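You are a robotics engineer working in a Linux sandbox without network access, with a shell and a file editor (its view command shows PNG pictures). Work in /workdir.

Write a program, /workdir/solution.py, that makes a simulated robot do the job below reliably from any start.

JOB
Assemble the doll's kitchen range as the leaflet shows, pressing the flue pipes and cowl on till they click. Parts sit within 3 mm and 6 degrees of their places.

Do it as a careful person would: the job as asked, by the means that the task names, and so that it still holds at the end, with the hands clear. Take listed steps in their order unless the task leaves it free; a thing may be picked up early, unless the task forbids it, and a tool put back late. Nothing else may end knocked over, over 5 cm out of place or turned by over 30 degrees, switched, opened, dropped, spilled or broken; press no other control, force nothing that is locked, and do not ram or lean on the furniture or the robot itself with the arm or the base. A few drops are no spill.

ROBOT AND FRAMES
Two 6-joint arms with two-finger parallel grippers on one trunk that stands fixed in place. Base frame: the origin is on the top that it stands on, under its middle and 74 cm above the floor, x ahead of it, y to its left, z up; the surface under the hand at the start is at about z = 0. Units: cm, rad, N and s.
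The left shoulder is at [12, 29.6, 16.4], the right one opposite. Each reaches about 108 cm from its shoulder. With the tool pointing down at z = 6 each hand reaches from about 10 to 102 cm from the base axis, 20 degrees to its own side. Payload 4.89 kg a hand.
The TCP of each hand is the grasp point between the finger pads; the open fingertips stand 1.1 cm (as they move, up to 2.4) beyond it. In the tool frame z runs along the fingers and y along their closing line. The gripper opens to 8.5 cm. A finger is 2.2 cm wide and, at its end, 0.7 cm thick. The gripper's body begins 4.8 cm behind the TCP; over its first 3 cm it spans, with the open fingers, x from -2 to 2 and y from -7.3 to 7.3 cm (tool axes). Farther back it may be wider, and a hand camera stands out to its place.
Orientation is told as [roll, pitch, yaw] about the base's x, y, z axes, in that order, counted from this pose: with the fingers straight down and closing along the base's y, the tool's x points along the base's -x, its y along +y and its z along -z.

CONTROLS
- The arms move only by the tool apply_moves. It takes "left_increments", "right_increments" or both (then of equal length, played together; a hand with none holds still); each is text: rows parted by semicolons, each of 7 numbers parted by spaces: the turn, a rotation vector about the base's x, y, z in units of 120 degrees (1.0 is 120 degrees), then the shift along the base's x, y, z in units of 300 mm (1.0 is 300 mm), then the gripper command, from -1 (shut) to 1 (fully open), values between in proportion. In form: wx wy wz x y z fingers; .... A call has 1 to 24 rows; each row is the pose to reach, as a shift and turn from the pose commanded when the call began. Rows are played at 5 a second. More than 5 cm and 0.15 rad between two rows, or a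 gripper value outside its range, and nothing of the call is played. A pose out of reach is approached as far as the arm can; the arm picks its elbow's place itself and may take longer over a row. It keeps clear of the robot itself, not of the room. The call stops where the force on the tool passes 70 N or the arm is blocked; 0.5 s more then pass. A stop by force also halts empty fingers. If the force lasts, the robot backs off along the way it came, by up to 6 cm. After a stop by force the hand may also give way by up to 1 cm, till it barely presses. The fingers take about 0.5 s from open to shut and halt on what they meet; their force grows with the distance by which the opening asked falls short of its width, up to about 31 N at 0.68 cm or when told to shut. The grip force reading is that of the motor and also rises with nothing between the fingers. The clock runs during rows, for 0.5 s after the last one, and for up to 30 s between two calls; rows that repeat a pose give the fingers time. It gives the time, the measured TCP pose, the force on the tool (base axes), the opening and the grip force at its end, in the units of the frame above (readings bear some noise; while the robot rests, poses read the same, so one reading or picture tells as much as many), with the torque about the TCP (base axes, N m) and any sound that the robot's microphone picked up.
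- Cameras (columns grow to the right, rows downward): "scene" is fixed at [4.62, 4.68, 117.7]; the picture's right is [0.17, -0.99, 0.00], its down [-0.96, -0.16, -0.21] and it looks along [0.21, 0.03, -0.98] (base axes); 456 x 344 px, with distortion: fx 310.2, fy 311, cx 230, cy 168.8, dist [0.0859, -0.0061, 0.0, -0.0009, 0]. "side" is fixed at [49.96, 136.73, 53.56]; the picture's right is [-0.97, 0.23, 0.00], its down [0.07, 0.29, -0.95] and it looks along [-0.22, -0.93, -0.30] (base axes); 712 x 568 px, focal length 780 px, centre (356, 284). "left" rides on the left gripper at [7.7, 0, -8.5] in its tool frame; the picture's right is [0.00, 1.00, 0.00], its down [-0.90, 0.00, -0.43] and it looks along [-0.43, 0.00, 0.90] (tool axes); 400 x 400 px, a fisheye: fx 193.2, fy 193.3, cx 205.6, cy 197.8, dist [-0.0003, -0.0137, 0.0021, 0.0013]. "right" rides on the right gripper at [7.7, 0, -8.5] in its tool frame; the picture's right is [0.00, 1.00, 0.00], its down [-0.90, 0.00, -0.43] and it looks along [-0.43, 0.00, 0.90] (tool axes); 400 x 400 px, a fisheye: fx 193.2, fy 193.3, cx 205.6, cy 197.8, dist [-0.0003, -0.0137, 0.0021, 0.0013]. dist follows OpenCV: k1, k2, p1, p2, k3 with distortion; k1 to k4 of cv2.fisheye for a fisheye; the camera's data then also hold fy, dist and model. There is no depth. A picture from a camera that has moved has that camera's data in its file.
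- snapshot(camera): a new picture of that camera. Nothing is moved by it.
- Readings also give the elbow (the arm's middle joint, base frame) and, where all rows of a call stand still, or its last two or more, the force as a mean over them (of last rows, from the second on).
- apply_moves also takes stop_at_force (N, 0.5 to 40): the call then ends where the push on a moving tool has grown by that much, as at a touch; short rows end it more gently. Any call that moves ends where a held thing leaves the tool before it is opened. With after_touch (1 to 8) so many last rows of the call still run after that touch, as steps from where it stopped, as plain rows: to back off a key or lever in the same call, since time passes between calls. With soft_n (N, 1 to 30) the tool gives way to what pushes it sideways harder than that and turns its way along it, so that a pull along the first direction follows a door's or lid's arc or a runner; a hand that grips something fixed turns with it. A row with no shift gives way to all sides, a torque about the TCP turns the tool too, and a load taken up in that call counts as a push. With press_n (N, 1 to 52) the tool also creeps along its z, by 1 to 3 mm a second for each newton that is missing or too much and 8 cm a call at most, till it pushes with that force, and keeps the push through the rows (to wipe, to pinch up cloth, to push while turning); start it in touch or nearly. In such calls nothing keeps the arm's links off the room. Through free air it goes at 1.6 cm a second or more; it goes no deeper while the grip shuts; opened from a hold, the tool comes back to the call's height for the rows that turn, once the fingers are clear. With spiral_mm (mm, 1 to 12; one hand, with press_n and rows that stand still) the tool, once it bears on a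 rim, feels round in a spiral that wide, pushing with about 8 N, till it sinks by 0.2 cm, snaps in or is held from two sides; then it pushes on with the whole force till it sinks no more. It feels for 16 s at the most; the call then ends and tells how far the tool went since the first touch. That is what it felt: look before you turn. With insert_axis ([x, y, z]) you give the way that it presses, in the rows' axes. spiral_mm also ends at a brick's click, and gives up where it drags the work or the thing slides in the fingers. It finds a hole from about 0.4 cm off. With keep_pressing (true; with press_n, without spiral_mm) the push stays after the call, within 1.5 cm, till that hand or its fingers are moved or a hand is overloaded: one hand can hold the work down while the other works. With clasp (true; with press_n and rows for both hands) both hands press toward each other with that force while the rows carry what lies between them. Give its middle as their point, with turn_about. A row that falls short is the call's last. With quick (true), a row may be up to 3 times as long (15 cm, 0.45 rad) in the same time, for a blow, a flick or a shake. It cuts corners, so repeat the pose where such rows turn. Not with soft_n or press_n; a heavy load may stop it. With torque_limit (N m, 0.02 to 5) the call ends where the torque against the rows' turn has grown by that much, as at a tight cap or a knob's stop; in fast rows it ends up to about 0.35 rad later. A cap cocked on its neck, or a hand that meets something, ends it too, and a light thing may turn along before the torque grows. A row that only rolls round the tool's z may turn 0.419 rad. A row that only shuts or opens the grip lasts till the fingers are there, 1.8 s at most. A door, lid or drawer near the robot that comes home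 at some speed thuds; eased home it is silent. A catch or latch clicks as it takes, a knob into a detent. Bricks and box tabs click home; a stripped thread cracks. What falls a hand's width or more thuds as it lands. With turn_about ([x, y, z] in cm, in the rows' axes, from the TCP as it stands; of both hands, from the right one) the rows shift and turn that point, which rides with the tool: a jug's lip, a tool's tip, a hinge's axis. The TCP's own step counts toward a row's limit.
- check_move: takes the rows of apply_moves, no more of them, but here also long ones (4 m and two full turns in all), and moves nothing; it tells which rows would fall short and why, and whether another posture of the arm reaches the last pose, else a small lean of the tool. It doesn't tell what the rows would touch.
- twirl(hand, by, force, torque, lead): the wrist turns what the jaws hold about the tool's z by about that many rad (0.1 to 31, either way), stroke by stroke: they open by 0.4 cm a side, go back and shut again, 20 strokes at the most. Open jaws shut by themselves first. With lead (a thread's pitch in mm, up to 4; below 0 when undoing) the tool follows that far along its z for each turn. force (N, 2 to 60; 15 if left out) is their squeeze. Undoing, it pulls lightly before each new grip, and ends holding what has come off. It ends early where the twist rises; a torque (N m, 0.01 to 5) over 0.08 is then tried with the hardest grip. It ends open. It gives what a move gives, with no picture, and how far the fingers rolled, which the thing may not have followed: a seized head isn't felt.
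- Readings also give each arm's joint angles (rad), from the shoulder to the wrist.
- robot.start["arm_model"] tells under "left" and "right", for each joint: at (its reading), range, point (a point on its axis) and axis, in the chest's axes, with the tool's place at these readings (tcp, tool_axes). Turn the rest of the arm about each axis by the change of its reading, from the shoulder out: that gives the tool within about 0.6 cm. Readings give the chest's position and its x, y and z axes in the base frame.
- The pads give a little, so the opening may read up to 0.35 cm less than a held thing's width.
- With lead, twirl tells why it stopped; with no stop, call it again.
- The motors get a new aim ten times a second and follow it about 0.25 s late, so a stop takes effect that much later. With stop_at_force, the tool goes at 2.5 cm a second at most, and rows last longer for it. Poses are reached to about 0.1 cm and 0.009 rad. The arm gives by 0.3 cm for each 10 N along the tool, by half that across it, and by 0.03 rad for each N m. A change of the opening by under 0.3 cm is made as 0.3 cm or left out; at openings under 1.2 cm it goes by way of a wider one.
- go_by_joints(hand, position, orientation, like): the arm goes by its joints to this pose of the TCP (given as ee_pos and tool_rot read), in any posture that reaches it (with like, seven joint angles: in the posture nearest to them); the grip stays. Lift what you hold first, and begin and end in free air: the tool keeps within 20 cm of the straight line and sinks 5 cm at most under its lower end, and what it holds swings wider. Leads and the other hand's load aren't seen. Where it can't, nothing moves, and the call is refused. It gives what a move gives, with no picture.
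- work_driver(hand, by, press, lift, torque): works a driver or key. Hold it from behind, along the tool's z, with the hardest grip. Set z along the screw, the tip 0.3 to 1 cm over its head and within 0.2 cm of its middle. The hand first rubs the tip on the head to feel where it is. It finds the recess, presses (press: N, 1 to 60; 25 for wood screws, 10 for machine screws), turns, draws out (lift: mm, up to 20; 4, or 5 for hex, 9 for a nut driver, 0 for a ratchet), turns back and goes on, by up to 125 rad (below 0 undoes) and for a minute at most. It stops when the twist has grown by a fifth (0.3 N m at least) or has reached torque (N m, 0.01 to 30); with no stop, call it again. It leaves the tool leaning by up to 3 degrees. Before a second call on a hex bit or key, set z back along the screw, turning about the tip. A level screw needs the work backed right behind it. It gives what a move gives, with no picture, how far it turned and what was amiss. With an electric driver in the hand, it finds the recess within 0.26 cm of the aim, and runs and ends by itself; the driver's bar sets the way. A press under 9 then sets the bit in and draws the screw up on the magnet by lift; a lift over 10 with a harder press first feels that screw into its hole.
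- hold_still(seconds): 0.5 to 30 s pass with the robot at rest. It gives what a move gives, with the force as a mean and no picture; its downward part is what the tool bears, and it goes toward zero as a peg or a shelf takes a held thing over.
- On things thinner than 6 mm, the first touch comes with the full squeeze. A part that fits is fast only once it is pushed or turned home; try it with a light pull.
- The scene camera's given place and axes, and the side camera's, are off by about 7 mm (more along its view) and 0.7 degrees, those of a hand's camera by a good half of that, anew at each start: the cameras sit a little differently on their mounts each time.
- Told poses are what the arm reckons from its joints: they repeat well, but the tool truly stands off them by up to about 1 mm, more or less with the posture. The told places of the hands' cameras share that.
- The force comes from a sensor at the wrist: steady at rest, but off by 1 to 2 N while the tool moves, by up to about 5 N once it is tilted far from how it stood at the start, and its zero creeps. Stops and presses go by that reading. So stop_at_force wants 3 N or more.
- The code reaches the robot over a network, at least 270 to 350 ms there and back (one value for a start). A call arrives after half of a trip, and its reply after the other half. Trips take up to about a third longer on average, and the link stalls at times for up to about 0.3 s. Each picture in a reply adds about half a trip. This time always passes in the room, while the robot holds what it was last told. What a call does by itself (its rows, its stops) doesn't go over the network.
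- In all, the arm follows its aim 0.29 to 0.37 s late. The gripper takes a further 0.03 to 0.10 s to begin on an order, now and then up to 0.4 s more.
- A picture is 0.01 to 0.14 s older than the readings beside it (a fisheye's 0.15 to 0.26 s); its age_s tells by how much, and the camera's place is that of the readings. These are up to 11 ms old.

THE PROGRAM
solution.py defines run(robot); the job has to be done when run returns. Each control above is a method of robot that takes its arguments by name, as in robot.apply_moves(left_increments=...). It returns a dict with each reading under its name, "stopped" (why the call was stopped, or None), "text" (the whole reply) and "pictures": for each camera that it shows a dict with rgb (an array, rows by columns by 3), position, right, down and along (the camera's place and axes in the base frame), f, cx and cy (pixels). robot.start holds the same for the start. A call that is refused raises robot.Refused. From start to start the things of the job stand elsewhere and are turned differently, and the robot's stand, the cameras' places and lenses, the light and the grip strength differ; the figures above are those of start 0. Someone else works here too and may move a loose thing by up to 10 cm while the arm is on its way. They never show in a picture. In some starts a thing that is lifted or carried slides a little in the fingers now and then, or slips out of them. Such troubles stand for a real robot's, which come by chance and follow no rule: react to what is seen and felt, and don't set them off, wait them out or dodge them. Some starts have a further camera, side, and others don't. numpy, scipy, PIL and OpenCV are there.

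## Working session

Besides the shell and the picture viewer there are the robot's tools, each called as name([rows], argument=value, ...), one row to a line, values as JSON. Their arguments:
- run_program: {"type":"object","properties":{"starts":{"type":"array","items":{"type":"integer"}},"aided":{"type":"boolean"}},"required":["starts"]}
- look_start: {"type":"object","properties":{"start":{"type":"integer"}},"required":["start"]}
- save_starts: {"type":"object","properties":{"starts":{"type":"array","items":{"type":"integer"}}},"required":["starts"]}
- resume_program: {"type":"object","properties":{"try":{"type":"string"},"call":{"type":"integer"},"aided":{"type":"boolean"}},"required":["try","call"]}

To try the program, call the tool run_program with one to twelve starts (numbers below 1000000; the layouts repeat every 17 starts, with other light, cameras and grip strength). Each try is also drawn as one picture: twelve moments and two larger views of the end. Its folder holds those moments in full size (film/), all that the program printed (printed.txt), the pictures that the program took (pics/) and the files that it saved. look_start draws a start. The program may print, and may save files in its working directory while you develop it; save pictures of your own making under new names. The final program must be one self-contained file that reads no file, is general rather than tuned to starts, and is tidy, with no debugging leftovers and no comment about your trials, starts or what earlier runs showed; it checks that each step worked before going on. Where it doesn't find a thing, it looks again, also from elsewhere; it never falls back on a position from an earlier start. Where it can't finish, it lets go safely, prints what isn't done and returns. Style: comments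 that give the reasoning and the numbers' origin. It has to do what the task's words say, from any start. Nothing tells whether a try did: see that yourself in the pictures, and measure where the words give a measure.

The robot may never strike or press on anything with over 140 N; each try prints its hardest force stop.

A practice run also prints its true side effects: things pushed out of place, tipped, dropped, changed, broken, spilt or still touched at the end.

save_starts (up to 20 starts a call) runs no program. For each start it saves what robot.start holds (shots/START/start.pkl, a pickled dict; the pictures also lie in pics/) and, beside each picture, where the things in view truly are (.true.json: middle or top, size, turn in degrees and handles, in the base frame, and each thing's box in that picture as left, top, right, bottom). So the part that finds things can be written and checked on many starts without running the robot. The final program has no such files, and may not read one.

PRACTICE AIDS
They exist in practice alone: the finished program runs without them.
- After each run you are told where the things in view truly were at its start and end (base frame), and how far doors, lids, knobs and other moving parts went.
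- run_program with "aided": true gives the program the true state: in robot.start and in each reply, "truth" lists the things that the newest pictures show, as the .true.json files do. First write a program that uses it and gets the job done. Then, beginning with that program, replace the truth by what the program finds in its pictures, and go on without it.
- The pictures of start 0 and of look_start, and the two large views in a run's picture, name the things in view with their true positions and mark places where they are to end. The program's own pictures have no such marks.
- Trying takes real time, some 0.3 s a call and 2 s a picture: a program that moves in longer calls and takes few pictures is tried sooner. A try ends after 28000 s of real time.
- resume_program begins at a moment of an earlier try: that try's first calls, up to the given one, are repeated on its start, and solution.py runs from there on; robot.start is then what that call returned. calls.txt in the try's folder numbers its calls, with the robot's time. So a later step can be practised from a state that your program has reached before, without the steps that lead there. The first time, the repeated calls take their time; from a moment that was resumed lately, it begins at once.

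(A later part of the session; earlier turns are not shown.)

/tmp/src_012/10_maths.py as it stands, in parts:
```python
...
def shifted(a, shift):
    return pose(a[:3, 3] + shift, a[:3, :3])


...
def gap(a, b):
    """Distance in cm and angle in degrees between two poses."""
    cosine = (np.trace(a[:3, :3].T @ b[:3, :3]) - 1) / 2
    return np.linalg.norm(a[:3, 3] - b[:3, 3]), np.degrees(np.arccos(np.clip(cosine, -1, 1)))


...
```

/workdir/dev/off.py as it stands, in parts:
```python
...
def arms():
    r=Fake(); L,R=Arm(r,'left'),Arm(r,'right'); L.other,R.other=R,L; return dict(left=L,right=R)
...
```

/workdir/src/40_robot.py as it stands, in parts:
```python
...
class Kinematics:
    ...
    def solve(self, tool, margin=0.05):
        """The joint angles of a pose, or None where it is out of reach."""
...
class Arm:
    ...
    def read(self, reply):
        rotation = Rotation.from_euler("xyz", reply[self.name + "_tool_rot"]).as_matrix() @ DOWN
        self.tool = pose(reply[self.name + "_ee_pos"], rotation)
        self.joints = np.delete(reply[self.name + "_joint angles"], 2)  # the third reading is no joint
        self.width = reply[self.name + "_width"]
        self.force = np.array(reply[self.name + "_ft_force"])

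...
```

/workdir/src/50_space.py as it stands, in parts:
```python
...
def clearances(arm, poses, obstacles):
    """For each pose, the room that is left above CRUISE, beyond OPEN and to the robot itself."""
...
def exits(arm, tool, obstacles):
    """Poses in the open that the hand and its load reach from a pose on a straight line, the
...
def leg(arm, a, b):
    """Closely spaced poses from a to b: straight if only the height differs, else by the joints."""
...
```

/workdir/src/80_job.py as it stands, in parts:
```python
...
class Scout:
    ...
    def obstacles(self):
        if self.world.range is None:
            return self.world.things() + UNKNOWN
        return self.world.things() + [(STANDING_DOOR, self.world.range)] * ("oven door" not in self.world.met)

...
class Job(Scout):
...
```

```bash
cd /workdir && head -c 29000 src/80_job.py
```

```text
# --------------------------------------------------------------------------
# Getting about and looking.
# --------------------------------------------------------------------------

# Views from 25 cm show about 20 cm of the table clearly; these cover it between the arms' feet and the leaflet.
CELLS = {"left": ((42, 40), (42, 20), (26, 20), (26, 40), (16, 54), (6, 24), (10, 2)),
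         "right": ((42, 0), (42, -20), (42, -40), (26, -40), (26, -20), (6, -22), (26, 0))}
# Until they are found, the range, the leaflet and a door in a holder may be anywhere in these.
UNKNOWN = [(Shape([Box((14, 42), (-60, 75), (0, 10), "paper"),
                   Box((0, 20), (-60, 75), (0, 34), "paper", pose([49, 0, 0], about(Y, 36)))], step=20), np.eye(4))]
STANDING_DOOR = Shape([Box((11.1, 13.5), (21, 29), (0, 5.8), "cream")], step=1)
LIKELY = 0.33  # the merit of a part that is seen from near by; other things stay under it


def difference(part, a, b):
    """Distance and angle between two poses of a part, but for the turns that make no difference to it."""
    distance = np.linalg.norm(apply(a, part.shape.centre) - apply(b, part.shape.centre))
    if part.order == ROUND:
        return distance, angle(a[:3, 2], b[:3, 2])
    return distance, min(gap(a @ spin, b)[1] for spin in part.turns)


class Scout:
    def __init__(self, robot):
        self.world, self.parts = World(), kit()
        self.arms = [Arm(robot, "left"), Arm(robot, "right")]  # the one that is out comes first
        self.arms[0].other, self.arms[1].other = self.arms[::-1]

    def obstacles(self):
        if self.world.range is None:
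            return self.world.things() + UNKNOWN
        return self.world.things() + [(STANDING_DOOR, self.world.range)] * ("oven door" not in self.world.met)

    def rise(self, arm):
        """Out into the open. Where no way seems free, a place is misjudged, and up is the safest."""
        for end in itertools.chain(exits(arm, arm.aim, self.obstacles()), [shifted(arm.aim, HOVER * Z)]):
            if end is arm.aim:
                return
            if arm.can_play([end]):
                arm.line(end, 0.8)
                return
        raise Trouble(f"the {arm.name} arm can't get clear")

    def travel(self, arm, target):
        self.rise(arm)
        rows = next(filter(arm.can_play, ways_to(arm, target, self.obstacles())), None)
        if rows is None:
            raise Trouble(f"no free way was found for the {arm.name} arm")
        arm.play(rows)

    def park(self, arm):
        if gap(arm.aim, arm.parked)[0] > 1:
            self.travel(arm, arm.parked)

    def use(self, arm):
        """One arm works at a time, and the other waits out of its way."""
        self.park(arm.other)
        self.arms = [arm, arm.other]

    def spread_jaws(self, arm, opening):
        """Opens or shuts the empty jaws, higher up if they would meet something here."""
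        if abs(opening - arm.opening) < 0.1:
            return
        self.rise(arm)
        for up in range(0, 9, 2):
            at = shifted(arm.aim, up * Z)
            if all(is_clear(self.obstacles(), hand_shape(round(w, 1)), at, 0.6) for w in np.linspace(arm.width, opening, 5)):
                break
        if up:
            arm.line(at)
        arm.set_jaws(opening)

    def look(self, arms, point, distance, toward=Z):
        """A picture of a point by the first arm that can take one, as a list."""
        for arm in arms:
            for tool in itertools.islice(viewpoints(arm, np.array(point, float), distance, unit(toward), self.obstacles()), 3):
                self.use(arm)
                self.spread_jaws(arm, WIDE)  # so they hide the least
                self.rise(arm)
                rows = next(filter(arm.can_play, ways_to(arm, tool, self.obstacles())), None)
                if rows:
                    arm.play(rows)
                    return [Picture(arm)]
        return []

    def scan(self, arm):
        return [picture for x, y in CELLS[arm.name] for picture in self.look([arm], (x, y, 1), 25)]

    def calibrate(self, arm):
        """The cameras sit up to 1 cm off their told places. Five views of the range show by how much."""
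        world = self.world
        pictures = [picture for toward in ((0, 0, 1), (-0.7, 0.2, 1), (0, 0.8, 1), (0.7, -0.2, 1), (0, -0.8, 1))
                    for picture in self.look([arm], apply(world.range, 7 * Z), 16, toward)]
        at, found = fit(RANGE, world.range, leeway((1, 1, 0.05), (0.1, 0.1, 2)), pictures, [], (12, 10, 8, 6, 5, 4, 3, 2, 2), arm)
        note("calibrated", arm.name, found, len(pictures), at[:3, 3])
        if found < 0.45:
            raise Trouble("the range's edges were not made out")
        world.place_range(at)

    def get_bearings(self):
        left, right = sorted(self.arms, key=lambda arm: arm.name)
        pictures = self.scan(left)
        self.world.range = find_range(pictures, self.world)
        if self.world.range is None:
            pictures += self.scan(right)
            self.world.range = find_range(pictures, self.world)
        if self.world.range is None:
            raise Trouble("the range was not found")
        self.calibrate(left)
        self.calibrate(right)
        identify(self.parts, pictures + self.scan(right), self.world)

    def refit_range(self, pictures, load=()):
        """The range's pose in these pictures: the board can slide, and the arm's error changes with its posture."""
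        world = self.world
        things = [(part.shape, world.range @ at) for part, at in world.fitted.items()] + list(load)
        at, found = fit(RANGE, world.range, leeway((0.12, 0.12, 0.05), (0.1, 0.1, 0.4)), pictures, things)
        if found < 0.55:
            wide = fit(RANGE, world.range, leeway((1, 1, 0.05), (0.1, 0.1, 3)), pictures, things, (14, 10, 8, 6, 4, 3, 2, 2))
            at, found = wide if wide[1] > found + 0.1 else (at, found)
        note("range", found, twist(world.range, at, RANGE.centre))
        if found < 0.35:
            return world.range
        world.place_range(at)
        return at

    def make_out(self, part, pictures):
        """The merit and pose of a part, if it is about where it is thought to be."""
        world, guess = self.world, self.world.loose[part]
        if world.holder_of(part, guess):
            return in_holder(part, guess, pictures, world, -0.2)
        if world.is_propped(part, guess) or apply(guess, part.shape.skin)[:, 2].min() > 3:  # it is at or on the range
            at, found = fit(part.plain.shape, guess, leeway((0.2, 0.15, 0.04), (3, 1, 4)), pictures, world.things(part.shape), (5, 4, 3, 2, 2))
            if found > 0.48:
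                return found, spun(part, at, pictures)
        score, at = recognise(part, apply(guess, part.shape.centre), pictures, world)
        if score < LIKELY and not is_clear([(RANGE, world.range)], part.shape, guess, 0.7):
            at, score = fit(part.plain.shape, guess, leeway(0.15, 3), pictures, world.things(part.shape))
            score -= 0.15  # edges alone agree more easily than edges and paints
        return (score, None) if at is None else (score, spun(part, at, pictures))

    def inspect(self, part):
        """Looks at a part from near by until two results agree. Tells whether it is there."""
        world, pictures = self.world, []
        for bearing in (20, 140, 260, 80):
            before = world.loose[part]
            toward = about(Z, bearing) @ about(Y, 25) @ Z
            if world.is_propped(part, before):
                toward = world.way_out(part, before) + 0.6 * toward - 0.4 * Z
            pictures += self.look(self.arms, apply(before, part.shape.centre), 17, toward)
            score, at = self.make_out(part, pictures)
            note("inspect", part.name, score, at is not None and difference(part, at, before))
            if score < LIKELY:
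                return False
            world.loose[part] = at
            distance, degrees = difference(part, at, before)
            if distance < 0.5 and degrees < (4 if part.wires else 10) and len(pictures) > 2 * bool(part.wires):
                break
        return True

    def find(self, part):
        """Makes sure where a part lies: where it was, else about there, else anywhere on the table."""
        world = self.world
        if part in world.loose:
            if self.inspect(part):
                return
            point = apply(world.loose.pop(part), part.shape.centre)
            identify([part], self.look(self.arms, point, 24) + self.look(self.arms, point, 24, (0.5, 0.3, 1)), world)
            note("search near", part.name, part in world.loose)
            if part in world.loose and self.inspect(part):
                return
        world.loose.pop(part, None)
        pictures = [picture for arm in list(self.arms) for picture in self.scan(arm)]
        world.loose = {p: at for p, at in world.loose.items() if world.holder_of(p, at)}
        identify([p for p in self.parts if p not in world.fitted and p not in world.loose], pictures, world)
        note("search all", [p.name for p in self.parts if p not in world.fitted and p not in world.loose])
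        if part not in world.loose or not self.inspect(part):
            raise Trouble(f"the {part.name} was not found")


# --------------------------------------------------------------------------
# The job.
# --------------------------------------------------------------------------

class Job(Scout):
    def __init__(self, robot):
        super().__init__(robot)
        self.short = set()  # the parts that were let go before they were home

    # ---- Measuring what is held, and where it goes

    def host_of(self, part):
        return next((p for p in self.world.fitted if p.name == part.host), None)

    def seat_of(self, part):
        """A part's place in the range, centred on its host as that really sits."""
        host = self.host_of(part)
        return np.array(part.seat) if host is None else apply(self.world.fitted[host], np.subtract(part.seat, host.seat))

    def locate(self, host, picture, part):
        """The range's frame as the thing that takes a held part gives it: a fitted part or the
        range itself. Seen in one picture with the held part, the arm's own error drops out."""
        world, arm = self.world, picture.arm
        load = [(part.plain.shape, arm.tool @ arm.load[1])]
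        frame = self.refit_range([picture], load)
        if host is None:
            return frame
        guess, shape = frame @ pose(world.fitted[host][:3, 3]), host.plain.shape
        if host.name == "hob":  # the others are round
            guess = frame @ world.fitted[host]
        at, found = fit(shape, guess, leeway((0.08, 0.08, 0.02), (0.1, 0.1, 0.4)), [picture], world.things(host.shape) + load)
        note("host", found, twist(guess, at, shape.centre))
        return (at if found > 0.4 else guess) @ inverse(pose(host.seat))

    def measure_load(self, move):
        """The pads fix a part across their faces; along them it may have slid or swung. One picture
        hardly shows a shift along the view, so that is believed only where the part fits much better."""
        arm, part, pinch = move.arm, move.grasp.part, move.grasp.pinch
        if arm.width < max(0.12, pinch.width - 0.6):
            raise Trouble("the part has slipped out")
        picture, shape, guess, axes = Picture(arm), part.plain.shape, arm.tool @ move.held, arm.tool[:3, :3]
        pivot, down = apply(guess, pinch.point), -way_back(arm.tool)
        lever = pivot - apply(guess, shape.centre)
        at, found = fit(shape, guess, leeway((0.05, 0.02, 0.05), (0.3, 1.5, 0.3), axes, lever), [picture], [], (3, 2, 2))
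        falling = leeway((0.06, 0.02, 0.4), (0.3, 6, 0.3), np.column_stack([cross(axes[:, 1], down), axes[:, 1], down]), lever)
        slides = [(0, 0), (0.35, 0)] + list(itertools.product((-0.3, 0.3, 0.7, 1.1), (-24, -12, 0, 12, 24)) if found < 0.55 else ())
        slid, better = max((fit(shape, shifted(turned(guess, about(axes[:, 1], degrees), pivot), drop * down), falling,
                                [picture], [], (6, 4, 3, 2, 2)) for drop, degrees in slides), key=lambda result: result[1])
        note("load", found, twist(guess, at, shape.centre), better, twist(guess, slid, shape.centre), "SLID" * (better > max(found + 0.15, 0.45)))
        if better > max(found + 0.15, 0.45):
            at, move.held = slid, inverse(arm.tool) @ slid
        arm.load = part, inverse(arm.tool) @ at
        return picture

    # ---- Handling parts

    def take(self, move):
        arm, grasp, world = move.arm, move.grasp, self.world
        part, pinch, start = grasp.part, grasp.pinch, world.range @ move.start
        back = way_back(start @ grasp.tool, world.way_out(part, start))
        hover = shifted(start @ grasp.tool, HOVER * back)
        self.use(arm)
        self.spread_jaws(arm, WIDE if is_clear(self.obstacles(), hand_shape(8.5), hover, 1.0) else pinch.width + pinch.room)
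        self.travel(arm, hover)
        picture, shape, things = Picture(arm), part.plain.shape, world.things(part.shape)
        at, found = fit(shape, start, leeway((0.15, 0.15, 0.04), (0.7, 0.7, 3)), [picture], things)
        score = merit(part, at, found, [picture], world)
        note("hover", found, score, twist(start, at, shape.centre))
        if found < 0.3 or score < 0.2 and found < 0.5:
            if picture.shows(apply(start, shape.centre), things):
                raise Trouble(f"the {part.name} is no longer there")
            at = start
        world.loose[part], tool = at, at @ grasp.tool
        arm.opening = pinch.width + pinch.room
        arm.line(shifted(tool, 3.4 * back))
        arm.home_in(shifted(tool, 2.8 * back), -0.6 * back)
        touched = arm.feel(-back, 2.8, 5)
        note("down", touched, twist(tool, arm.tool, np.zeros(3)), arm.force)
        if (arm.tool[:3, 3] - tool[:3, 3]) @ back > 0.25:
            raise Trouble(f"the fingers met something on their way to the {part.name}")
        if touched:
            arm.line(shifted(arm.aim, 0.08 * back))
        arm.set_jaws(0)
        note("shut", arm.width, pinch.width, arm.force)
        if not -0.4 < arm.width - pinch.width < 0.35 or arm.width < 0.12:
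            raise Trouble(f"the {part.name} was not gripped")
        # Shutting has centred the part and turned its faces to the pads.
        slip = twist(np.eye(4), inverse(arm.tool) @ tool, np.zeros(3)) * (1, 0, 1, 0, 1, 0)
        move.held = twisted(np.eye(4), slip, np.zeros(3)) @ inverse(grasp.tool)
        move.start = inverse(world.range) @ world.loose.pop(part)
        arm.load = part, move.held
        if world.is_propped(part, at):
            arm.line(shifted(arm.aim, 1.2 * world.way_out(part, at)), 0.4)
        self.rise(arm)
        self.measure_load(move)

    def let_go(self, move, out=Z):
        arm = move.arm
        arm.set_jaws(move.grasp.opening)
        arm.load = None
        end = shifted(arm.aim, HOVER * way_back(arm.aim, out))
        if arm.can_play([end]):
            arm.play(straight(arm.aim, between(arm.aim, end, 0.4), 0.3) + straight(between(arm.aim, end, 0.4), end, 1.0) + [end])

    def set_down(self, move, place, blind=False):
        """Lowers the held part onto a pose in the range's frame, and leaves it there."""
        arm, part, world = move.arm, move.grasp.part, self.world
        frame, out = world.range, world.way_out(part, world.range @ place)
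        self.travel(arm, shifted(frame @ place @ inverse(arm.load[1]), HOVER * out))
        if not blind:
            picture = self.measure_load(move)
            if out[2] < 1:  # a propped door is let go just short of the wall, and tips against it
                frame = shifted(self.locate(None, picture, part), 0.12 * np.sign(out[1]) * frame[:3, 1])
        goal, lead = frame @ place @ inverse(arm.load[1]), HOVER - 0.6 if blind else 1.5
        arm.home_in(shifted(goal, lead * out), -0.6 * out)
        touched = arm.feel(-out, lead + 0.15, 3, (0, 1))
        note("set down", touched, twist(goal, arm.tool, np.zeros(3)), arm.force)
        world.loose[part] = world.range @ place
        self.let_go(move, out)

    def ease_in(self, move):
        """Brings the held part to its seat along a straight way. Where it meets a rim, it is
        drawn back and tried a little to the side. Tells how far it stays from the way's end."""
        arm, part, world = move.arm, move.grasp.part, self.world
        out, travel = world.range[:3, :3] @ part.out, part.travel - move.grasp.pinch.short
        if part.out[2]:
            offsets, beyond = probes(part.play * X, part.play * Y, 13 if part.is_door else 9), 0.25
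        else:  # the pan is carried just above the floor, and has more play that way
            offsets, beyond = probes(0.13 * Z, 0.08 * Y, 9) + 0.08 * Z, 0
        self.travel(arm, shifted(world.range @ move.end @ inverse(arm.load[1]), (travel + part.lead) * out + 0.25 * Z))
        for offset in offsets:
            frame = self.locate(self.host_of(part), self.measure_load(move), part)
            goal = frame @ shifted(move.end, offset) @ inverse(arm.load[1])

            def left():
                return (arm.tool[:3, 3] - goal[:3, 3]) @ out

            arm.home_in(shifted(goal, (travel + 0.25) * out), -0.35 * out)
            entry = twist(shifted(goal, (travel + 0.25) * out), arm.tool, np.zeros(3))
            touched = arm.feel(-out, travel + 0.25 + beyond, 3.5, (0.7, 0.75))
            note("probe", offset, touched, left(), entry, twist(goal, arm.tool, np.zeros(3)), arm.force, arm.width)
            if part.clicks and 0.55 < left() < PIN:  # on the pin's chamfer, which wants a firmer push
                before = left()
                arm.line(shifted(arm.aim, -0.25 * out), 0.1)
                if left() < before - 0.1:
                    touched = arm.feel(-out, 0.8, 3.5, (0.8, 0))
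                note("leant", touched, left(), arm.force)
            # A pipe stops at its catch. A door or the pan is guided after 1.2 cm, and can be pushed from there.
            if touched and left() < 0.55 if part.clicks else left() < 0.22 or part.push and travel - left() > 1.2:
                return left()
            arm.line(shifted(arm.aim, (travel + part.lead - left()) * out), 0.6)
        raise Trouble(f"the {part.name} did not go in")

    def insert(self, move):
        arm, part = move.arm, move.grasp.part
        clicks, left = arm.clicks, self.ease_in(move) + move.grasp.pinch.short
        if part.clicks and arm.clicks == clicks:
            self.press(arm, Z, 32)
        self.world.fitted[part] = pose(self.seat_of(part))
        # The coal falls the last of its way, and has more play than the task allows.
        if arm.clicks == clicks if part.clicks else part.push and left > 0.15 or part.name == "coal":
            self.short.add(part)
        self.let_go(move)

    def press(self, arm, out, force):
        """Pushes till it clicks or up to a force, by 6 N a step: the arm gives 0.3 cm for each 10 N."""
        start, rest, clicks = arm.tool, arm.force, arm.clicks
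        for _ in range(8):
            arm.line(shifted(arm.aim, -0.2 * out), 0.1)
            gone = (start[:3, 3] - arm.tool[:3, 3]) @ out
            note("press", gone, arm.force - rest, arm.clicks - clicks, arm.width)
            if arm.clicks > clicks or (arm.force - rest) @ out > force or arm.load and gone > 0.6:
                break
        arm.line(arm.tool)

    def reach_with_tips(self, part, tips, lead, rolls):
        """Brings the shut fingertips to a stretch before a point of the range. Gives the arm and its pose at the point."""
        world = self.world
        for arm, roll in itertools.product(self.arms, rolls):
            tool = world.range @ pose(tips + finger_tip(0) * Z, about(Z, roll) @ DOWN)
            start = shifted(tool, world.range[:3, :3] @ lead)
            if all(can_stand(arm, end, 0, self.obstacles()) for end in (tool, start)) and is_clear(self.obstacles(), hand_shape(0.0), start, 0.3):
                self.use(arm)
                self.spread_jaws(arm, 0)
                seated = world.fitted[part]
                world.fitted[part] = shifted(seated, lead - 0.5 * unit(lead))  # it may stand out as far as this
                try:
                    self.travel(arm, shifted(start, 0.2 * Z))
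                finally:
                    world.fitted[part] = seated
                arm.home_in(start, -0.2 * Z)
                return arm, tool
        raise Trouble(f"the {part.name} can't be reached")

    def push_home(self, part):
        """Pushes a part the rest of its way with the shut fingertips. Tells whether it got there."""
        out, lead = self.world.range[:3, :3] @ part.out, 1.2 if part.clicks else part.travel - 0.6
        rolls = (0, 180, 90, 270, 45, 135, 225, 315)[:8 if part.clicks else 2]
        arm, tool = self.reach_with_tips(part, self.seat_of(part) + part.push, lead * np.array(part.out), rolls)
        clicks, touched = arm.clicks, arm.feel(-out, lead + 0.4, 4, (0, 1.0))
        if touched and (part.clicks or (arm.tool[:3, 3] - tool[:3, 3]) @ out > 0.25):
            self.press(arm, out, 32 if part.clicks else 12)
        left = (arm.tool[:3, 3] - tool[:3, 3]) @ out
        note("push", touched, left, arm.force)
        arm.line(shifted(arm.aim, 1.0 * out))
        return arm.clicks > clicks or touched and abs(left) < 0.25

    def rub(self, part):
        """Moves a part round in its seat with the shut fingertips on its top, in a spiral that dies away.
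        It drops off a rim that it stands on, and the sides that it meets leave it in their middle."""
        arm, tool = self.reach_with_tips(part, self.seat_of(part) + part.top * Z, 1.2 * Z, (90, 270) if part.seat[1] > 0 else (0, 180))
        if not arm.feel(-Z, 1.6, 3, (0, 1.6)):
            return False
        middle = shifted(tool, (arm.tool[2, 3] - tool[2, 3] - 0.13) * Z)  # the arm gives, and presses with 4 N
        widest = part.play + 0.3
        radii = np.concatenate([np.linspace(0, widest, 4), np.linspace(widest, 0.12, 32), (0, 0)])
        arm.play([shifted(middle, radius * about(Z, 45 * i) @ X) for i, radius in enumerate(radii)])
        arm.line(shifted(arm.aim, 0.5 * Z), 0.25)
        touched = arm.feel(-Z, 1.0, 3, (1, 0))
        left = arm.tool[2, 3] - tool[2, 3]
        note("rub", touched, middle[2, 3] + 0.13 - tool[2, 3], left)
        arm.line(shifted(arm.aim, 1.0 * Z))
        return touched and abs(left) < 0.25

    def shove(self, part):
        """Pushes a part that can't be taken out of its corner, with the fingertips just above the ground."""
        world = self.world
        arm, tool, shift = next(shoves(part, world, self.arms), (None,) * 3)
        if arm is None:
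            raise Trouble(f"the {part.name} can't be taken")
        self.use(arm)
        self.spread_jaws(arm, 0)
        self.travel(arm, shifted(tool, HOVER * Z))
        arm.line(shifted(tool, 1.2 * Z))
        if arm.feel(-Z, 1.6, 3, (0, 1.0)):
            arm.line(shifted(arm.aim, 0.12 * Z))
        begun = arm.tool[:3, 3]
        touched = arm.feel(unit(shift), np.linalg.norm(shift), 8, (0, 0))
        note("shove", part.name, begun[2] - tool[2, 3], touched, arm.tool[:3, 3] - begun, arm.force)
        at = world.loose[part]
        world.loose[part] = world.laid(part.shape, at[:3, :3], apply(at, part.shape.centre) + arm.tool[:3, 3] - begun - 0.5 * unit(shift))
        arm.line(shifted(arm.aim, 1.0 * Z - 0.5 * unit(shift)), 0.5)

    # ---- Checking and mending

    def check(self, part):
        """Looks at a part that was let go in the range, and tells whether it sits in its place."""
        world, shape = self.world, part.plain.shape
        towards = ((-0.8, 0.4, 1), (-0.25, -0.4, 1), (-1, -0.2, 0.8), (0.3, 0.4, 1))[:4 if part.wires else 2]
        point = apply(world.range, np.add(part.seat, part.shape.centre))
        pictures = [p for toward in towards for p in self.look(self.arms, point, 15, world.range[:3, :3] @ toward)]
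        frame = self.refit_range(pictures)
        seat, things = frame @ pose(self.seat_of(part)), world.things(part.shape)
        at, found = fit(shape, seat, leeway((0.12, 0.12, 0.04), (0.2, 0.2, 2)), pictures, things)
        free, better = max((fit(shape, shifted(seat, up * Z), leeway(0.3, 6), pictures, things, (6, 4, 3, 2, 2)) for up in (0, 0.35)),
                           key=lambda result: result[1])
        note("check", part.name, found, twist(seat, spun(part, at, pictures), shape.centre), better, twist(seat, free, shape.centre))
        if max(found, better) < 0.42:
            return False
        at = spun(part, free if better > found + 0.1 else at, pictures)
        world.fitted[part] = inverse(frame) @ at
        # The task allows 3 mm and 6 degrees, and the pictures are good to 0.5 mm and 1.5 degrees.
        return np.all(np.less(difference(part, at, seat), (0.25, 4.5)))

    def settle_in(self, part):
        """Sees to it that a part that was let go in the range sits in its place. If it
        doesn't, and pushing or rubbing doesn't help, it counts as loose again."""
        remedy = self.push_home if part.push else self.rub if part.top else None
        if part not in self.short and (self.check(part) or part.clicks):
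            return True
        for last in (False, True) if remedy else ():
            felt, seen = remedy(part), self.check(part)
            if felt and seen or last and (felt or seen and not part.clicks):
                self.short.discard(part)
                return True
        self.short.discard(part)
        self.world.loose[part] = self.world.range @ self.world.fitted.pop(part)
        return False

    def clear_hand(self, move):
        """After a step that went wrong: a part that is still held goes back to where it was."""
        arm, world = self.arms[0], self.world
        if arm.load:
            part, at = arm.load[0], arm.tool @ arm.load[1]
            middle = apply(at, part.shape.centre)
            if arm.width > 0.12 and gap(at, world.range @ move.start)[0] > 0.5:
                self.set_down(move, move.start, blind=True)
            elif arm.width > 0.12:
                world.loose[part] = at
            elif np.linalg.norm((apply(inverse(world.range), middle) - part.seat - part.shape.centre)[:2]) < 0.7:
                world.fitted[part] = pose(self.seat_of(part))  # it may have dropped into its place
                self.short |= {part} if part.push or part.top else set()
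            else:
                world.loose[part] = world.laid(part.shape, at[:3, :3], middle * (1, 1, 0) + 2 * Z)
            arm.load = None
        if arm.opening == 0 and arm.width > 0.12:
            arm.set_jaws(max(1.3, arm.width + GAPE))

    def fit_part(self, part):
        world, shunned, move, reason = self.world, [], None, f"the {part.name} did not stay in its place"
        for _ in range(12):
            try:
                self.clear_hand(move)
                if part in world.fitted and self.settle_in(part):
                    return
                self.find(part)
                move = plan_move(part, world, self.arms, shunned)
                if move is None:
                    self.shove(part)
                    continue
                note("move", part.name, move.arm.name, move.final, move.grasp.pinch.point, move.grasp.cost,
                     angle((move.start @ move.grasp.tool)[:3, 2], -Z), angle((move.end @ move.grasp.tool)[:3, 2], -Z))
                shunned.append(move.grasp)
                self.take(move)
                if move.final:
                    self.insert(move)
                else:
                    self.set_down(move, move.end)
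            except Trouble as trouble:
                reason = str(trouble)
                note("trouble", reason)
        self.clear_hand(move)
        raise Trouble(reason)


def probes(first, second, count):
    """Offsets to the side, the nearest first, so close that one of them finds an opening with these two plays."""
    grid = 1.3 * np.array(list(itertools.product(range(-3, 4), repeat=2))) @ (first, second)
    return grid[np.argsort(np.linalg.norm(grid * (1, 1.1, 1), axis=1), kind="stable")[:count]]


def run(robot):
    job = Job(robot)
    job.get_bearings()
    for part in job.parts:
        job.fit_part(part)
    job.park(job.arms[0])
```

```bash
cd /workdir && tail -c +29001 src/80_job.py; cat dev/log.py dev/t_ways.py dev/off.py; ps aux | grep -c "t_find"; cat /tmp/o_find.txt
```

```text
# ---- development only
import pickle,time,re,traceback
_S=dict(job=None,shots=[],truth={},t=0)
def _f(v):
    if isinstance(v,(bool,np.bool_,str)) or v is None: return str(v)
    if isinstance(v,np.ndarray) and v.shape==(6,): return '[%.2f %.2f %.2f|%.1f %.1f %.1f]'%(*v[:3],*np.degrees(v[3:]))
    if isinstance(v,(tuple,list,np.ndarray)): return '('+' '.join(_f(x) for x in v)+')'
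    return '%.2f'%v if isinstance(v,(float,np.floating)) else str(v)
def note(*a): print('%4d p%d c%d'%(_S['t'],len(_S['shots'])-1,_S.get('calls',0)),' '.join(_f(v) for v in a),flush=True,file=_L)
_L=open('log.txt','w'); _T=open('trace.txt','w')
def trace(m): print(_S['t'],_f(m),file=_T,flush=True)
def sound(arm): return ';'.join(l for l in arm.text.split('\n') if re.search('sound|click|heard|thud',l))
class _Robot:
    def __init__(s,r): s.r=r; s.start=r.start; s.Refused=r.Refused
    def apply_moves(s,**k):
        r=s.r.apply_moves(**k); _S['t']=r['time']; _S['calls']=_S.get('calls',0)+1
        l=[l for l in r['text'].split('\n') if re.search('sound|click|heard|thud',l)]
        if l: note('SOUND',l)
        if 'out of reach' in r['text']: note('SHORT',[l for l in r['text'].split('\n') if 'out of reach' in l])
        if r['stopped'] and 'force on the tool changed' not in r['stopped']: note('STOP',r['stopped'])
        return r
    def snapshot(s,camera):
        r=s.r.snapshot(camera=camera); _S['last']=r; _S['calls']=_S.get('calls',0)+1
        for t in r.get('truth') or []: _S['truth'][t['name']]=t
        return r
_P=open('shots.pkl','wb')
_init=Picture.__init__
def _picture(self,arm):
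    _init(self,arm); j=_S['job']; w=j.world; d=dict(_S['last']['pictures'][arm.name]); d['png']=cv2.imencode('.png',d.pop('rgb'))[1]
    d.update(tag=traceback.extract_stack()[-2].name+'<'+'<'.join(f.name for f in traceback.extract_stack()[-3:-6:-1]),hand=arm.name,tool=arm.tool,width=arm.width,truth=dict(_S['truth']),mount=arm.mount,range=w.range,
             loose={p.name:a for p,a in w.loose.items()},fitted={p.name:a for p,a in w.fitted.items()},load=arm.load and (arm.load[0].name,arm.load[1]))
    _S['shots'].append(d); pickle.dump(d,_P); _P.flush()
    N={'grate':'fire grate','coal':'glowing coal heap','fire door':'fire door panel','oven door':'oven door panel','hob':'hob plate','cover':'hotplate cover','pot':'stew pot','lid':'stew pot lid','kettle':'tiny kettle','long pipe':'long flue pipe','brass pipe':'brass flue pipe','cowl':'flue cowl'}
    now={t['name']:t for t in _S['last'].get('truth') or []}
    if arm.load and N.get(arm.load[0].name,arm.load[0].name) in now:
        p=arm.load[0]; t=now[N.get(p.name,p.name)]; at=arm.tool@arm.load[1]
        note('   TRUTH held',np.array(t['centre'])-apply(at,p.shape.centre),'tool',(np.array(t['centre'])-apply(at,p.shape.centre))@arm.tool[:3,:3],'tilt',t['tilt'],int(round(angle(at[:3,2],Z))))
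    if 'check' in d['tag'] and w.fitted and 'check' in _S['shots'][-2]['tag']:
        p=list(w.fitted)[-1]; t=now.get(N.get(p.name,p.name))
        if t: note('   TRUTH seat',np.array(t['centre'])-apply(w.range,np.add(p.seat,p.shape.centre)),'yaw',t['yaw'],'tilt',t['tilt'])
Picture.__init__=_picture
_jinit=Job.__init__
def _job(self,robot): _jinit(self,robot); _S['job']=self
Job.__init__=_job
_run=run
def run(robot):
    try: _run(_Robot(robot))
    except Exception: print(traceback.format_exc()[-600:]); note(traceback.format_exc())
    finally: note('end; cpu',time.process_time())
# whole job with perfect senses on a kinematic stand-in: finds planning failures and the time they take
exec(open('dev/off.py').read())
from mock import Mock
cal=pickle.load(open('dev/cal.pkl','rb')); nums=[a for a in sys.argv[1:] if a.isdigit()]
class M(Mock):
    def check_move(s,**k): return dict(text='')
    def apply_moves(s,**k):
        r=Mock.apply_moves(s,**k)
        for a in s.job.arms:
            q=a.kinematics.solve(pose(r[a.name+'_ee_pos'],Rotation.from_euler('xyz',r[a.name+'_tool_rot']).as_matrix()@DOWN),-.1)
            if q is not None: r[a.name+'_joint angles']=np.insert(q,2,0)
        return r
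Picture=lambda arm: None
for run in [r for r in RUNS if r[9:] in nums or not nums]:
    R=M(0); J=R.job=Job(R); W=J.world; W.range=cal[run,'at']; L=pickle.load(open(f'dev/loose_old/loose{run[9:]}.pkl','rb')); W.loose={p:L[p.name] for p in J.parts}; W.met={'oven door'}
    o=[]; t0=time.process_time()
    for p in J.parts:
        t=time.process_time(); s=''
        try:
            for _ in range(5):
                step='inspect'; tw=about(Z,20)@about(Y,25)@Z
                if W.is_propped(p,W.loose[p]): tw=W.way_out(p,W.loose[p])+.6*tw-.4*Z
                if not J.look(J.arms,apply(W.loose[p],p.shape.centre),17,tw): s+='NOVIEW '
                m=plan_move(p,W,J.arms)
                if m is None:
                    step='shove'; s+='shove '; J.shove(p); continue
                arm,g=m.arm,m.grasp; st=W.range@m.start; back=way_back(st@g.tool,W.way_out(p,st)); hover=shifted(st@g.tool,HOVER*back); J.use(arm); step='hover'
                J.spread_jaws(arm, WIDE if is_clear(J.obstacles(), hand_shape(8.5), hover, 1.0) else g.pinch.width + g.pinch.room); J.travel(arm,hover)
                arm.opening=g.pinch.width; arm.line(st@g.tool); arm.load=p,inverse(g.tool); del W.loose[p]; step='lift'
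                if W.is_propped(p,st): arm.line(shifted(arm.aim,1.2*W.way_out(p,st)))
                if next(exits(arm,arm.aim,J.obstacles()),None) is None: s+='NOEXIT '
                J.rise(arm); end=W.range@m.end@g.tool; step='carry'
                out=W.range[:3,:3]@p.out*(p.travel-g.pinch.short+p.lead)+.25*Z if m.final else HOVER*W.way_out(p,W.range@m.end)
                J.travel(arm,shifted(end,out)); arm.line(end)
                if m.final: W.fitted[p]=pose(p.seat)
                else: W.loose[p]=W.range@m.end
                J.let_go(m,Z if m.final else W.way_out(p,W.loose[p])); s+='%s%d%s'%(arm.name[0],p.pinches.index(g.pinch),'' if m.final else '>')
                if next(exits(arm,arm.aim,J.obstacles()),None) is None: s+='NOEXIT2 '
                if m.final: break
            step='remedy'
            if p.push: J.push_home(p)
            elif p.top: J.rub(p)
            step='check'
            for tw in ((-0.8, 0.4, 1), (-0.25, -0.4, 1), (-1, -0.2, 0.8), (0.3, 0.4, 1))[:4 if p.wires else 2]:
                if not J.look(J.arms,apply(W.range,np.add(p.seat,p.shape.centre)),15,tw): s+='NOCHECK '
        except Trouble as e:
            s+='!!%s: %s'%(step,e); W.loose.pop(p,None); W.fitted[p]=pose(p.seat)
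            for a in J.arms: a.load=None; a.line(a.parked,4)
        dt=time.process_time()-t; o.append(p.name[:5]+':'+s+(' (%ds)'%dt if dt>15 else ''))
    print('L%d'%(int(run[9:])%17),'cpu %d sim %d calls %d'%(time.process_time()-t0,R.t,R.calls),' '.join(o),flush=True)
# offline helpers: rebuild Picture objects from saved shots
import pickle,glob,time,sys,os
DEBUG=False
def trace(*a): pass
def note(*a):
    if DEBUG: print(*a)
for f in sorted(glob.glob('/workdir/src/*.py')): exec(compile(open(f).read(),f,'exec'))
from vw import load,sheet
from lay import SH
np.set_printoptions(suppress=True,linewidth=220,precision=3)
RUNS=[d[14:] for d in sorted(glob.glob('/workdir/runs/00[89]_*'))]
NAME={'fire grate':'grate','glowing coal heap':'coal','loaf tin':'loaf tin','ash pan':'ash pan','fire door panel':'fire door','oven door panel':'oven door','hob plate':'hob','hotplate cover':'cover','stew pot':'pot','stew pot lid':'lid','tiny kettle':'kettle','long flue pipe':'long pipe','brass flue pipe':'brass pipe','flue cowl':'cowl'}
class Fake:
    def __init__(s): s.start=pickle.load(open('/workdir/shots/0/start.pkl','rb'))
    def snapshot(s,camera): return dict(pictures={camera:s.d})
def arms():
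    r=Fake(); L,R=Arm(r,'left'),Arm(r,'right'); L.other,R.other=R,L; return dict(left=L,right=R)
def pic(A,d):
    a=A[d['hand']]; a.robot.d=d; a.tool=d['tool']; a.width=d['width']; a.other.tool=a.other.parked; p=Picture(a); p.d=d; return p
def pics(run,A,tags):
    return [pic(A,d) for d in load(run) if d['tag'].split(':')[0] in tags]
def draw(p,shape,at,things=(),size=300,gam=.7,pad=10,box=None):
    P,st,strong=p.outline(shape,at,list(things)); uv=p.pixels(P); al=p.pixels(apply(at,shape.skin))
    lo,hi=(al.min(0)-pad,al.max(0)+pad) if box is None else np.array(box,float); c=(lo+hi)/2; z=size/(hi-lo).max()
    M=np.array([[z,0,size/2-z*c[0]],[0,z,size/2-z*c[1]]])
    im=cv2.warpAffine((255*(p.d['rgb']/255.)**gam).astype(np.uint8),M,(size,size),flags=cv2.INTER_CUBIC)
    for q,s in zip(uv@M[:,:2].T+M[:,2],strong): cv2.circle(im,(int(q[0]*4),int(q[1]*4)),3,(255,0,0) if s else (255,255,0),-1,cv2.LINE_AA,2)
    return im
K=kit(); PARTS={p.name:p for p in K}; TRUE={v:k for k,v in NAME.items()}
def shot(run,i,A=None,cache={}):
    if run not in cache: cache[run]=load(run)
    d=cache[run][i]; A=A or arms()
    if 'rgb' not in d: d['rgb']=cv2.imdecode(d['png'],1)
    A[d['hand']].mount=d['mount']; p=pic(A,d); W=World(); W.range=d['range']
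    W.loose={PARTS[n]:a for n,a in d['loose'].items()}; W.fitted={PARTS[n]:a for n,a in d['fitted'].items()}
    p.W=W; p.load=d['load'] and (PARTS[d['load'][0]],d['tool']@d['load'][1]); return p
2
2 57s 
23 62s 
```

```bash
cd /workdir && ps aux --sort=-%cpu | head -5; cat dev/t_find.py; cat dev/mock.py; cat dev/part.py dev/brief.sh; cat py
```

```text
USER       PID %CPU %MEM    VSZ   RSS TTY      STAT START   TIME COMMAND
root      2247  0.5  0.0      0     0 ?        I    Dec26   1:37 [kdamond.0]
root         1  0.3  0.3  66120 14200 ?        S<Ll Dec26   1:28 /process_api --firecracker-init --addr 0.0.0.0:2024 --max-ws-buffer-size 32768 --block-local-connections --log-vsock-port 5002 --control-vsock-port 5001 --listen-vsock-port 2024 --tcp-readiness-only --auth-required
exec(open('dev/off.py').read())
cal=pickle.load(open('dev/cal.pkl','rb')); K=kit(); parts={p.name:p for p in K}; out={}
for run in [r for r in RUNS if r[9:] in sys.argv[1:] or len(sys.argv)<2]:
    A=arms(); P=pics(run,A,('survey',)); W=World(); t0=time.process_time()
    W.range=cal[run,'at']
    for h,a in A.items(): a.mount=cal[run,h]
    identify(K,P,W); tr={NAME[k]:v for k,v in P[-1].d['truth'].items() if k in NAME}; o=[]
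    for p in K:
        c=np.array(tr[p.name]['centre']); at=W.loose.get(p)
        if at is None: o.append('MISSING '+p.name); continue
        d=np.linalg.norm((apply(at,p.shape.centre)-c)[:2]); t=angle(at[:3,2],Z)-tr[p.name]['tilt']
        if d>(1.0 if p.name=='kettle' else .45) or abs(t)>12 or p.name=='fire door' and at[2,1]>0: o.append('%s d%.1f t%d'%(p.name,d,t))
    print(run[9:],'%.0fs'%(time.process_time()-t0),' | '.join(o),flush=True)
    pickle.dump({p.name:at for p,at in W.loose.items()},open(f'dev/loose/loose{run[9:]}.pkl','wb'))
# kinematic stand-in for the robot: no physics, no pictures
import pickle,numpy as np,sys
from scipy.spatial.transform import Rotation as Ro
from lay import truth
class Mock:
    class Refused(Exception): pass
    def __init__(s,i):
        s.start=pickle.load(open(f'/workdir/shots/{i}/start.pkl','rb')); s.start['truth']=list(truth(i).values()); s.r={k:v for k,v in s.start.items() if k!='pictures'}; s.t=0; s.calls=0; s.pics=0
    def apply_moves(s,**k):
        s.calls+=1
        for h in('left','right'):
            if h+'_increments' in k:
                rows=np.array([[float(v) for v in r.split()] for r in k[h+'_increments'].split(';')]); assert len(rows)<=24
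                P=np.vstack([np.zeros(3),rows[:,3:6]*30]); Rr=Ro.from_rotvec(np.vstack([np.zeros(3),rows[:,:3]*np.radians(120)]))
                assert np.linalg.norm(np.diff(P,axis=0),axis=1).max()<=5,P
                assert (Rr[1:]*Rr[:-1].inv()).magnitude().max()<=.15
                s.r[h+'_ee_pos']=list(np.array(s.r[h+'_ee_pos'])+P[-1]); s.r[h+'_tool_rot']=list((Rr[-1]*Ro.from_euler('xyz',s.r[h+'_tool_rot'])).as_euler('xyz'))
                s.r[h+'_width']=4.26*(rows[-1,6]+1); s.t+=1.1+.2*len(rows)
        return dict(s.r)
    def snapshot(s,camera): s.t+=.5; s.pics+=1; return dict(pictures=s.start['pictures'],text='',stopped=None)
# part.py run name [starts]: one compact line per move for a part
import sys,glob,re
run,name=int(sys.argv[1]),sys.argv[2]
for f in sorted(glob.glob('/workdir/runs/%03d_start*/log.txt'%run)):
    s=f.split('start')[1].split('/')[0]
    if len(sys.argv)>3 and s not in sys.argv[3:]: continue
    cur=None; out=[]
    for l in open(f):
        m=re.match(r' *(\d+) p(\d+) c(\d+) +(.*)',l)
        if not m: continue
        t,p,c,r=m.groups()
        k=re.match(r'(inspect|move) ([a-z ]+?) (\d|-|left|right)',r)
        if k: cur=k.group(2)
        if cur!=name: continue
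        if r.startswith('move'): out.append('\n  %s p%s c%s '%(t,p,c)+re.sub(r'(\d\.\d)\d',r'\1',r[6+len(name):]))
        elif r.startswith('shut'): out.append('w'+r.split()[1])
        elif r.startswith('probe'): k=re.match(r'probe \((\S+) (\S+)\) (\w+) (\S+)',r); out.append(k.group(4))
        elif r.startswith('trouble'): out.append('!p%s '%p+re.sub(r'stopped in row \d+ \(\w+ hand\): ','',r[8:])[:26])
        elif r.startswith('TRUTH seat'): out.append('SEAT'+r[10:])
        elif r.startswith('check'): out.append('chk'+r[6+len(name):].split('[')[0])
        elif r.startswith('SOUND'): out.append(r[13:-1])
        elif 'SLID' in r: out.append('SLID(p%s)'%p)
        elif r.startswith('inspect') and float(r[9+len(name):].split()[0])<.33: out.append('insp?p'+p)
        elif r.startswith('set down'): out.append('down')
        elif r.startswith('push'): out.append(' '.join(r.split()[:3]))
    txt=' '.join(out).split('\n'); n=int(__import__('os').environ.get('N',5))
    print(s+':'+'\n'.join(txt[:n+1])+(' ...%d more'%(len(txt)-n-1) if len(txt)>n+1 else ''))
#!/bin/bash
# brief.sh run/start [from] [to] : compact log
f=$(ls runs/$(printf %03d ${1%/*})_start${1#*/}/log.txt)
awk -v a=${2:-0} -v b=${3:-99999} '$1>=a && $1<=b' $f | grep -Ev "${X:-TRUTH held|c[0-9]+ (load|range|host|hover|down|calibrated) }" | sed -E 's/\[[^]]*\]//g' | cut -c1-${W:-110}
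#!/bin/sh
export OMP_NUM_THREADS=1 OPENBLAS_NUM_THREADS=1
PYTHONPATH=$PYTHONPATH:/workdir/dev OMP_NUM_THREADS=1 OPENBLAS_NUM_THREADS=1 exec python3 "$@"
```

```bash
cd /workdir && cat > /tmp/dbg.py <<'EOF'
src=open('dev/t_ways.py').read()
src=src.replace("        except Trouble as e:\n","        except Trouble as e:\n            dbg(J,step)\n")
def dbg(J,step):
    arm=J.arms[0]; tg=J.last; ob=J.obstacles()
    print('FAIL',step,arm.name,'from',arm.aim[:3,3],'to',tg[:3,3],'z',tg[:3,2],'width',arm.width)
    print(' clear start',clearances(arm,[arm.aim],ob),'target',clearances(arm,[tg],ob), 'q',arm.kinematics.solve(arm.aim),arm.kinematics.solve(tg))
    gs=list(itertools.islice(exits(arm,tg,ob),6)); print(' gates',[(g[:3,3]-tg[:3,3]).round(1) for g in gs])
    for d in (1,2,4,6,8,10,14): print('   up',d,clearances(arm,[shifted(tg,d*Z)],ob))
    for g in gs[:1]:
        for h in (0,6,14):
            height=min(arm.aim[2,3],g[2,3])+h
            stops=[arm.aim,*(shifted(p,Z*max(0,height-p[2,3])) for p in (arm.aim,g)),g]
            legs=[leg(arm,a,b) for a,b in zip(stops,stops[1:]) if max(gap(a,b))>.01]
            if None in legs: print('   leg none'); continue
            P=sum(legs,[]); c=clearances(arm,P,ob); print('   h',h,c.min(0),c.argmin(0),len(P),sum(arm.kinematics.solve(p,0) is None for p in P))
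src=src.replace("Picture=lambda arm: None","Picture=lambda arm: None\n_tr=Job.travel\ndef _t(s,a,t): s.last=t; _tr(s,a,t)\nJob.travel=_t")
exec(src)
EOF
./py /tmp/dbg.py 2 23
```

```text
FAIL hover left from [-21.527  74.198  40.536] to [  3.194 -25.938   7.184] z [ 0.432 -0.249 -0.867] width 8.52
 clear start [[33.869  0.6   10.956]] target [[0.291 0.6   0.275]] q [-2.6   -0.2    1.6    1.4    1.571  0.   ] [1.568 0.583 1.73  2.594 2.016 0.97 ]
 gates [array([0., 0., 0.]), array([0. , 0. , 0.4]), array([-0.1,  0.1,  0.3]), array([-0.2,  0. ,  0.3]), array([0. , 0.2, 0.3]), array([-0.1, -0.1,  0.3])]
   up 1 [[1.291 0.6   0.203]]
   up 2 [[ 2.291  0.6   -0.158]]
   up 4 [[ 4.291  0.6   -0.609]]
   up 6 [[ 6.291  0.6   -1.152]]
   up 8 [[ 8.291  0.6   -1.907]]
   up 10 [[10.291  0.6   -2.224]]
   up 14 [[14.291  0.6   -3.615]]
   h 0 [ 0.291 -8.392 -9.408] [278 181 260] 279 0
   h 6 [ 0.291 -5.414 -9.468] [288 177 263] 289 0
   h 14 [ 0.291 -1.476 -8.726] [299 176 268] 300 0
L2 cpu 45 sim 851 calls 321 grate:r0 loaf :r0 coal:r0>r0 ash p:r1 oven :r3 fire :shove r1>r3 hob:r0 long :r1>r1 brass:r0>r0 cowl:r0 pot:!!hover: no free way was found for the left arm (18s) cover:l0 kettl:l0 lid:l0
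FAIL hover right from [ 37.497 -49.578  48.804] to [24.301 40.685  7.772] z [-0.001 -0.005 -1.   ] width 8.52
 clear start [[42.137  0.031  9.815]] target [[1.096 0.6   0.206]] q [-0.663 -0.38   1.499  1.119  1.571 -0.113] [1.194 0.983 0.793 1.771 1.572 0.047]
 gates [array([0., 0., 0.]), array([0. , 0. , 0.4]), array([ 0.1, -0.1,  0.3]), array([0.2, 0. , 0.3]), array([ 0. , -0.2,  0.3]), array([0.1, 0.1, 0.3])]
   up 1 [[2.096 0.6   0.044]]
   up 2 [[ 3.096  0.6   -0.04 ]]
   up 4 [[ 5.096  0.6   -0.271]]
   up 6 [[ 7.096  0.6   -0.205]]
   up 8 [[ 9.096  0.6   -0.372]]
   up 10 [[11.096  0.6   -0.61 ]]
   up 14 [[15.096  0.6   -1.434]]
   h 0 [  1.096 -10.792   0.206] [143  28 143] 144 0
   h 6 [  1.096 -11.443  -0.295] [150  30 143] 151 0
   h 14 [  1.096 -12.86   -1.434] [157  34 136] 158 0
FAIL carry right from [  2.744 -13.885   9.528] to [24.576 11.638 15.228] z [-0.067 -0.25  -0.966] width 1.1999993999999998
 clear start [[0.421 0.6   2.193]] target [[ 6.144 -1.144 11.144]] q [ 1.386 -0.273  2.472  2.066  1.781  2.185] [1.03  0.376 1.583 1.707 1.642 2.872]
 gates [array([0., 0., 8.]), array([0. , 3. , 5.2]), array([-2.1,  2.1,  5.2]), array([-3. ,  0. ,  5.2]), array([2.5, 2.5, 6.1]), array([5. , 0. , 8.7])]
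   up 1 [[ 7.144 -1.36  11.102]]
   up 2 [[ 8.144 -1.004 11.059]]
   up 4 [[10.144 -1.054 10.968]]
   up 6 [[12.144 -0.689 10.871]]
   up 8 [[14.144  0.252 10.768]]
   up 10 [[16.144  0.6   10.66 ]]
   up 14 [[20.144  0.6   10.425]]
   h 0 [ 0.421 -1.316 -3.348] [ 0 18  8] 53 0
   h 6 [ 0.421 -2.956 -2.464] [ 0  9 17] 61 0
   h 14 [ 0.421 -5.62  -1.427] [ 0 20 27] 72 0
L6 cpu 35 sim 767 calls 285 grate:!!hover: no free way was found for the right arm loaf :r0>r0 coal:r0 ash p:r4 oven :r3 fire :r1>r3 hob:r0 long :r1>r1 brass:r0 cowl:r0 pot:r5 cover:!!carry: no free way was found for the right arm kettl:r0 lid:r0
```

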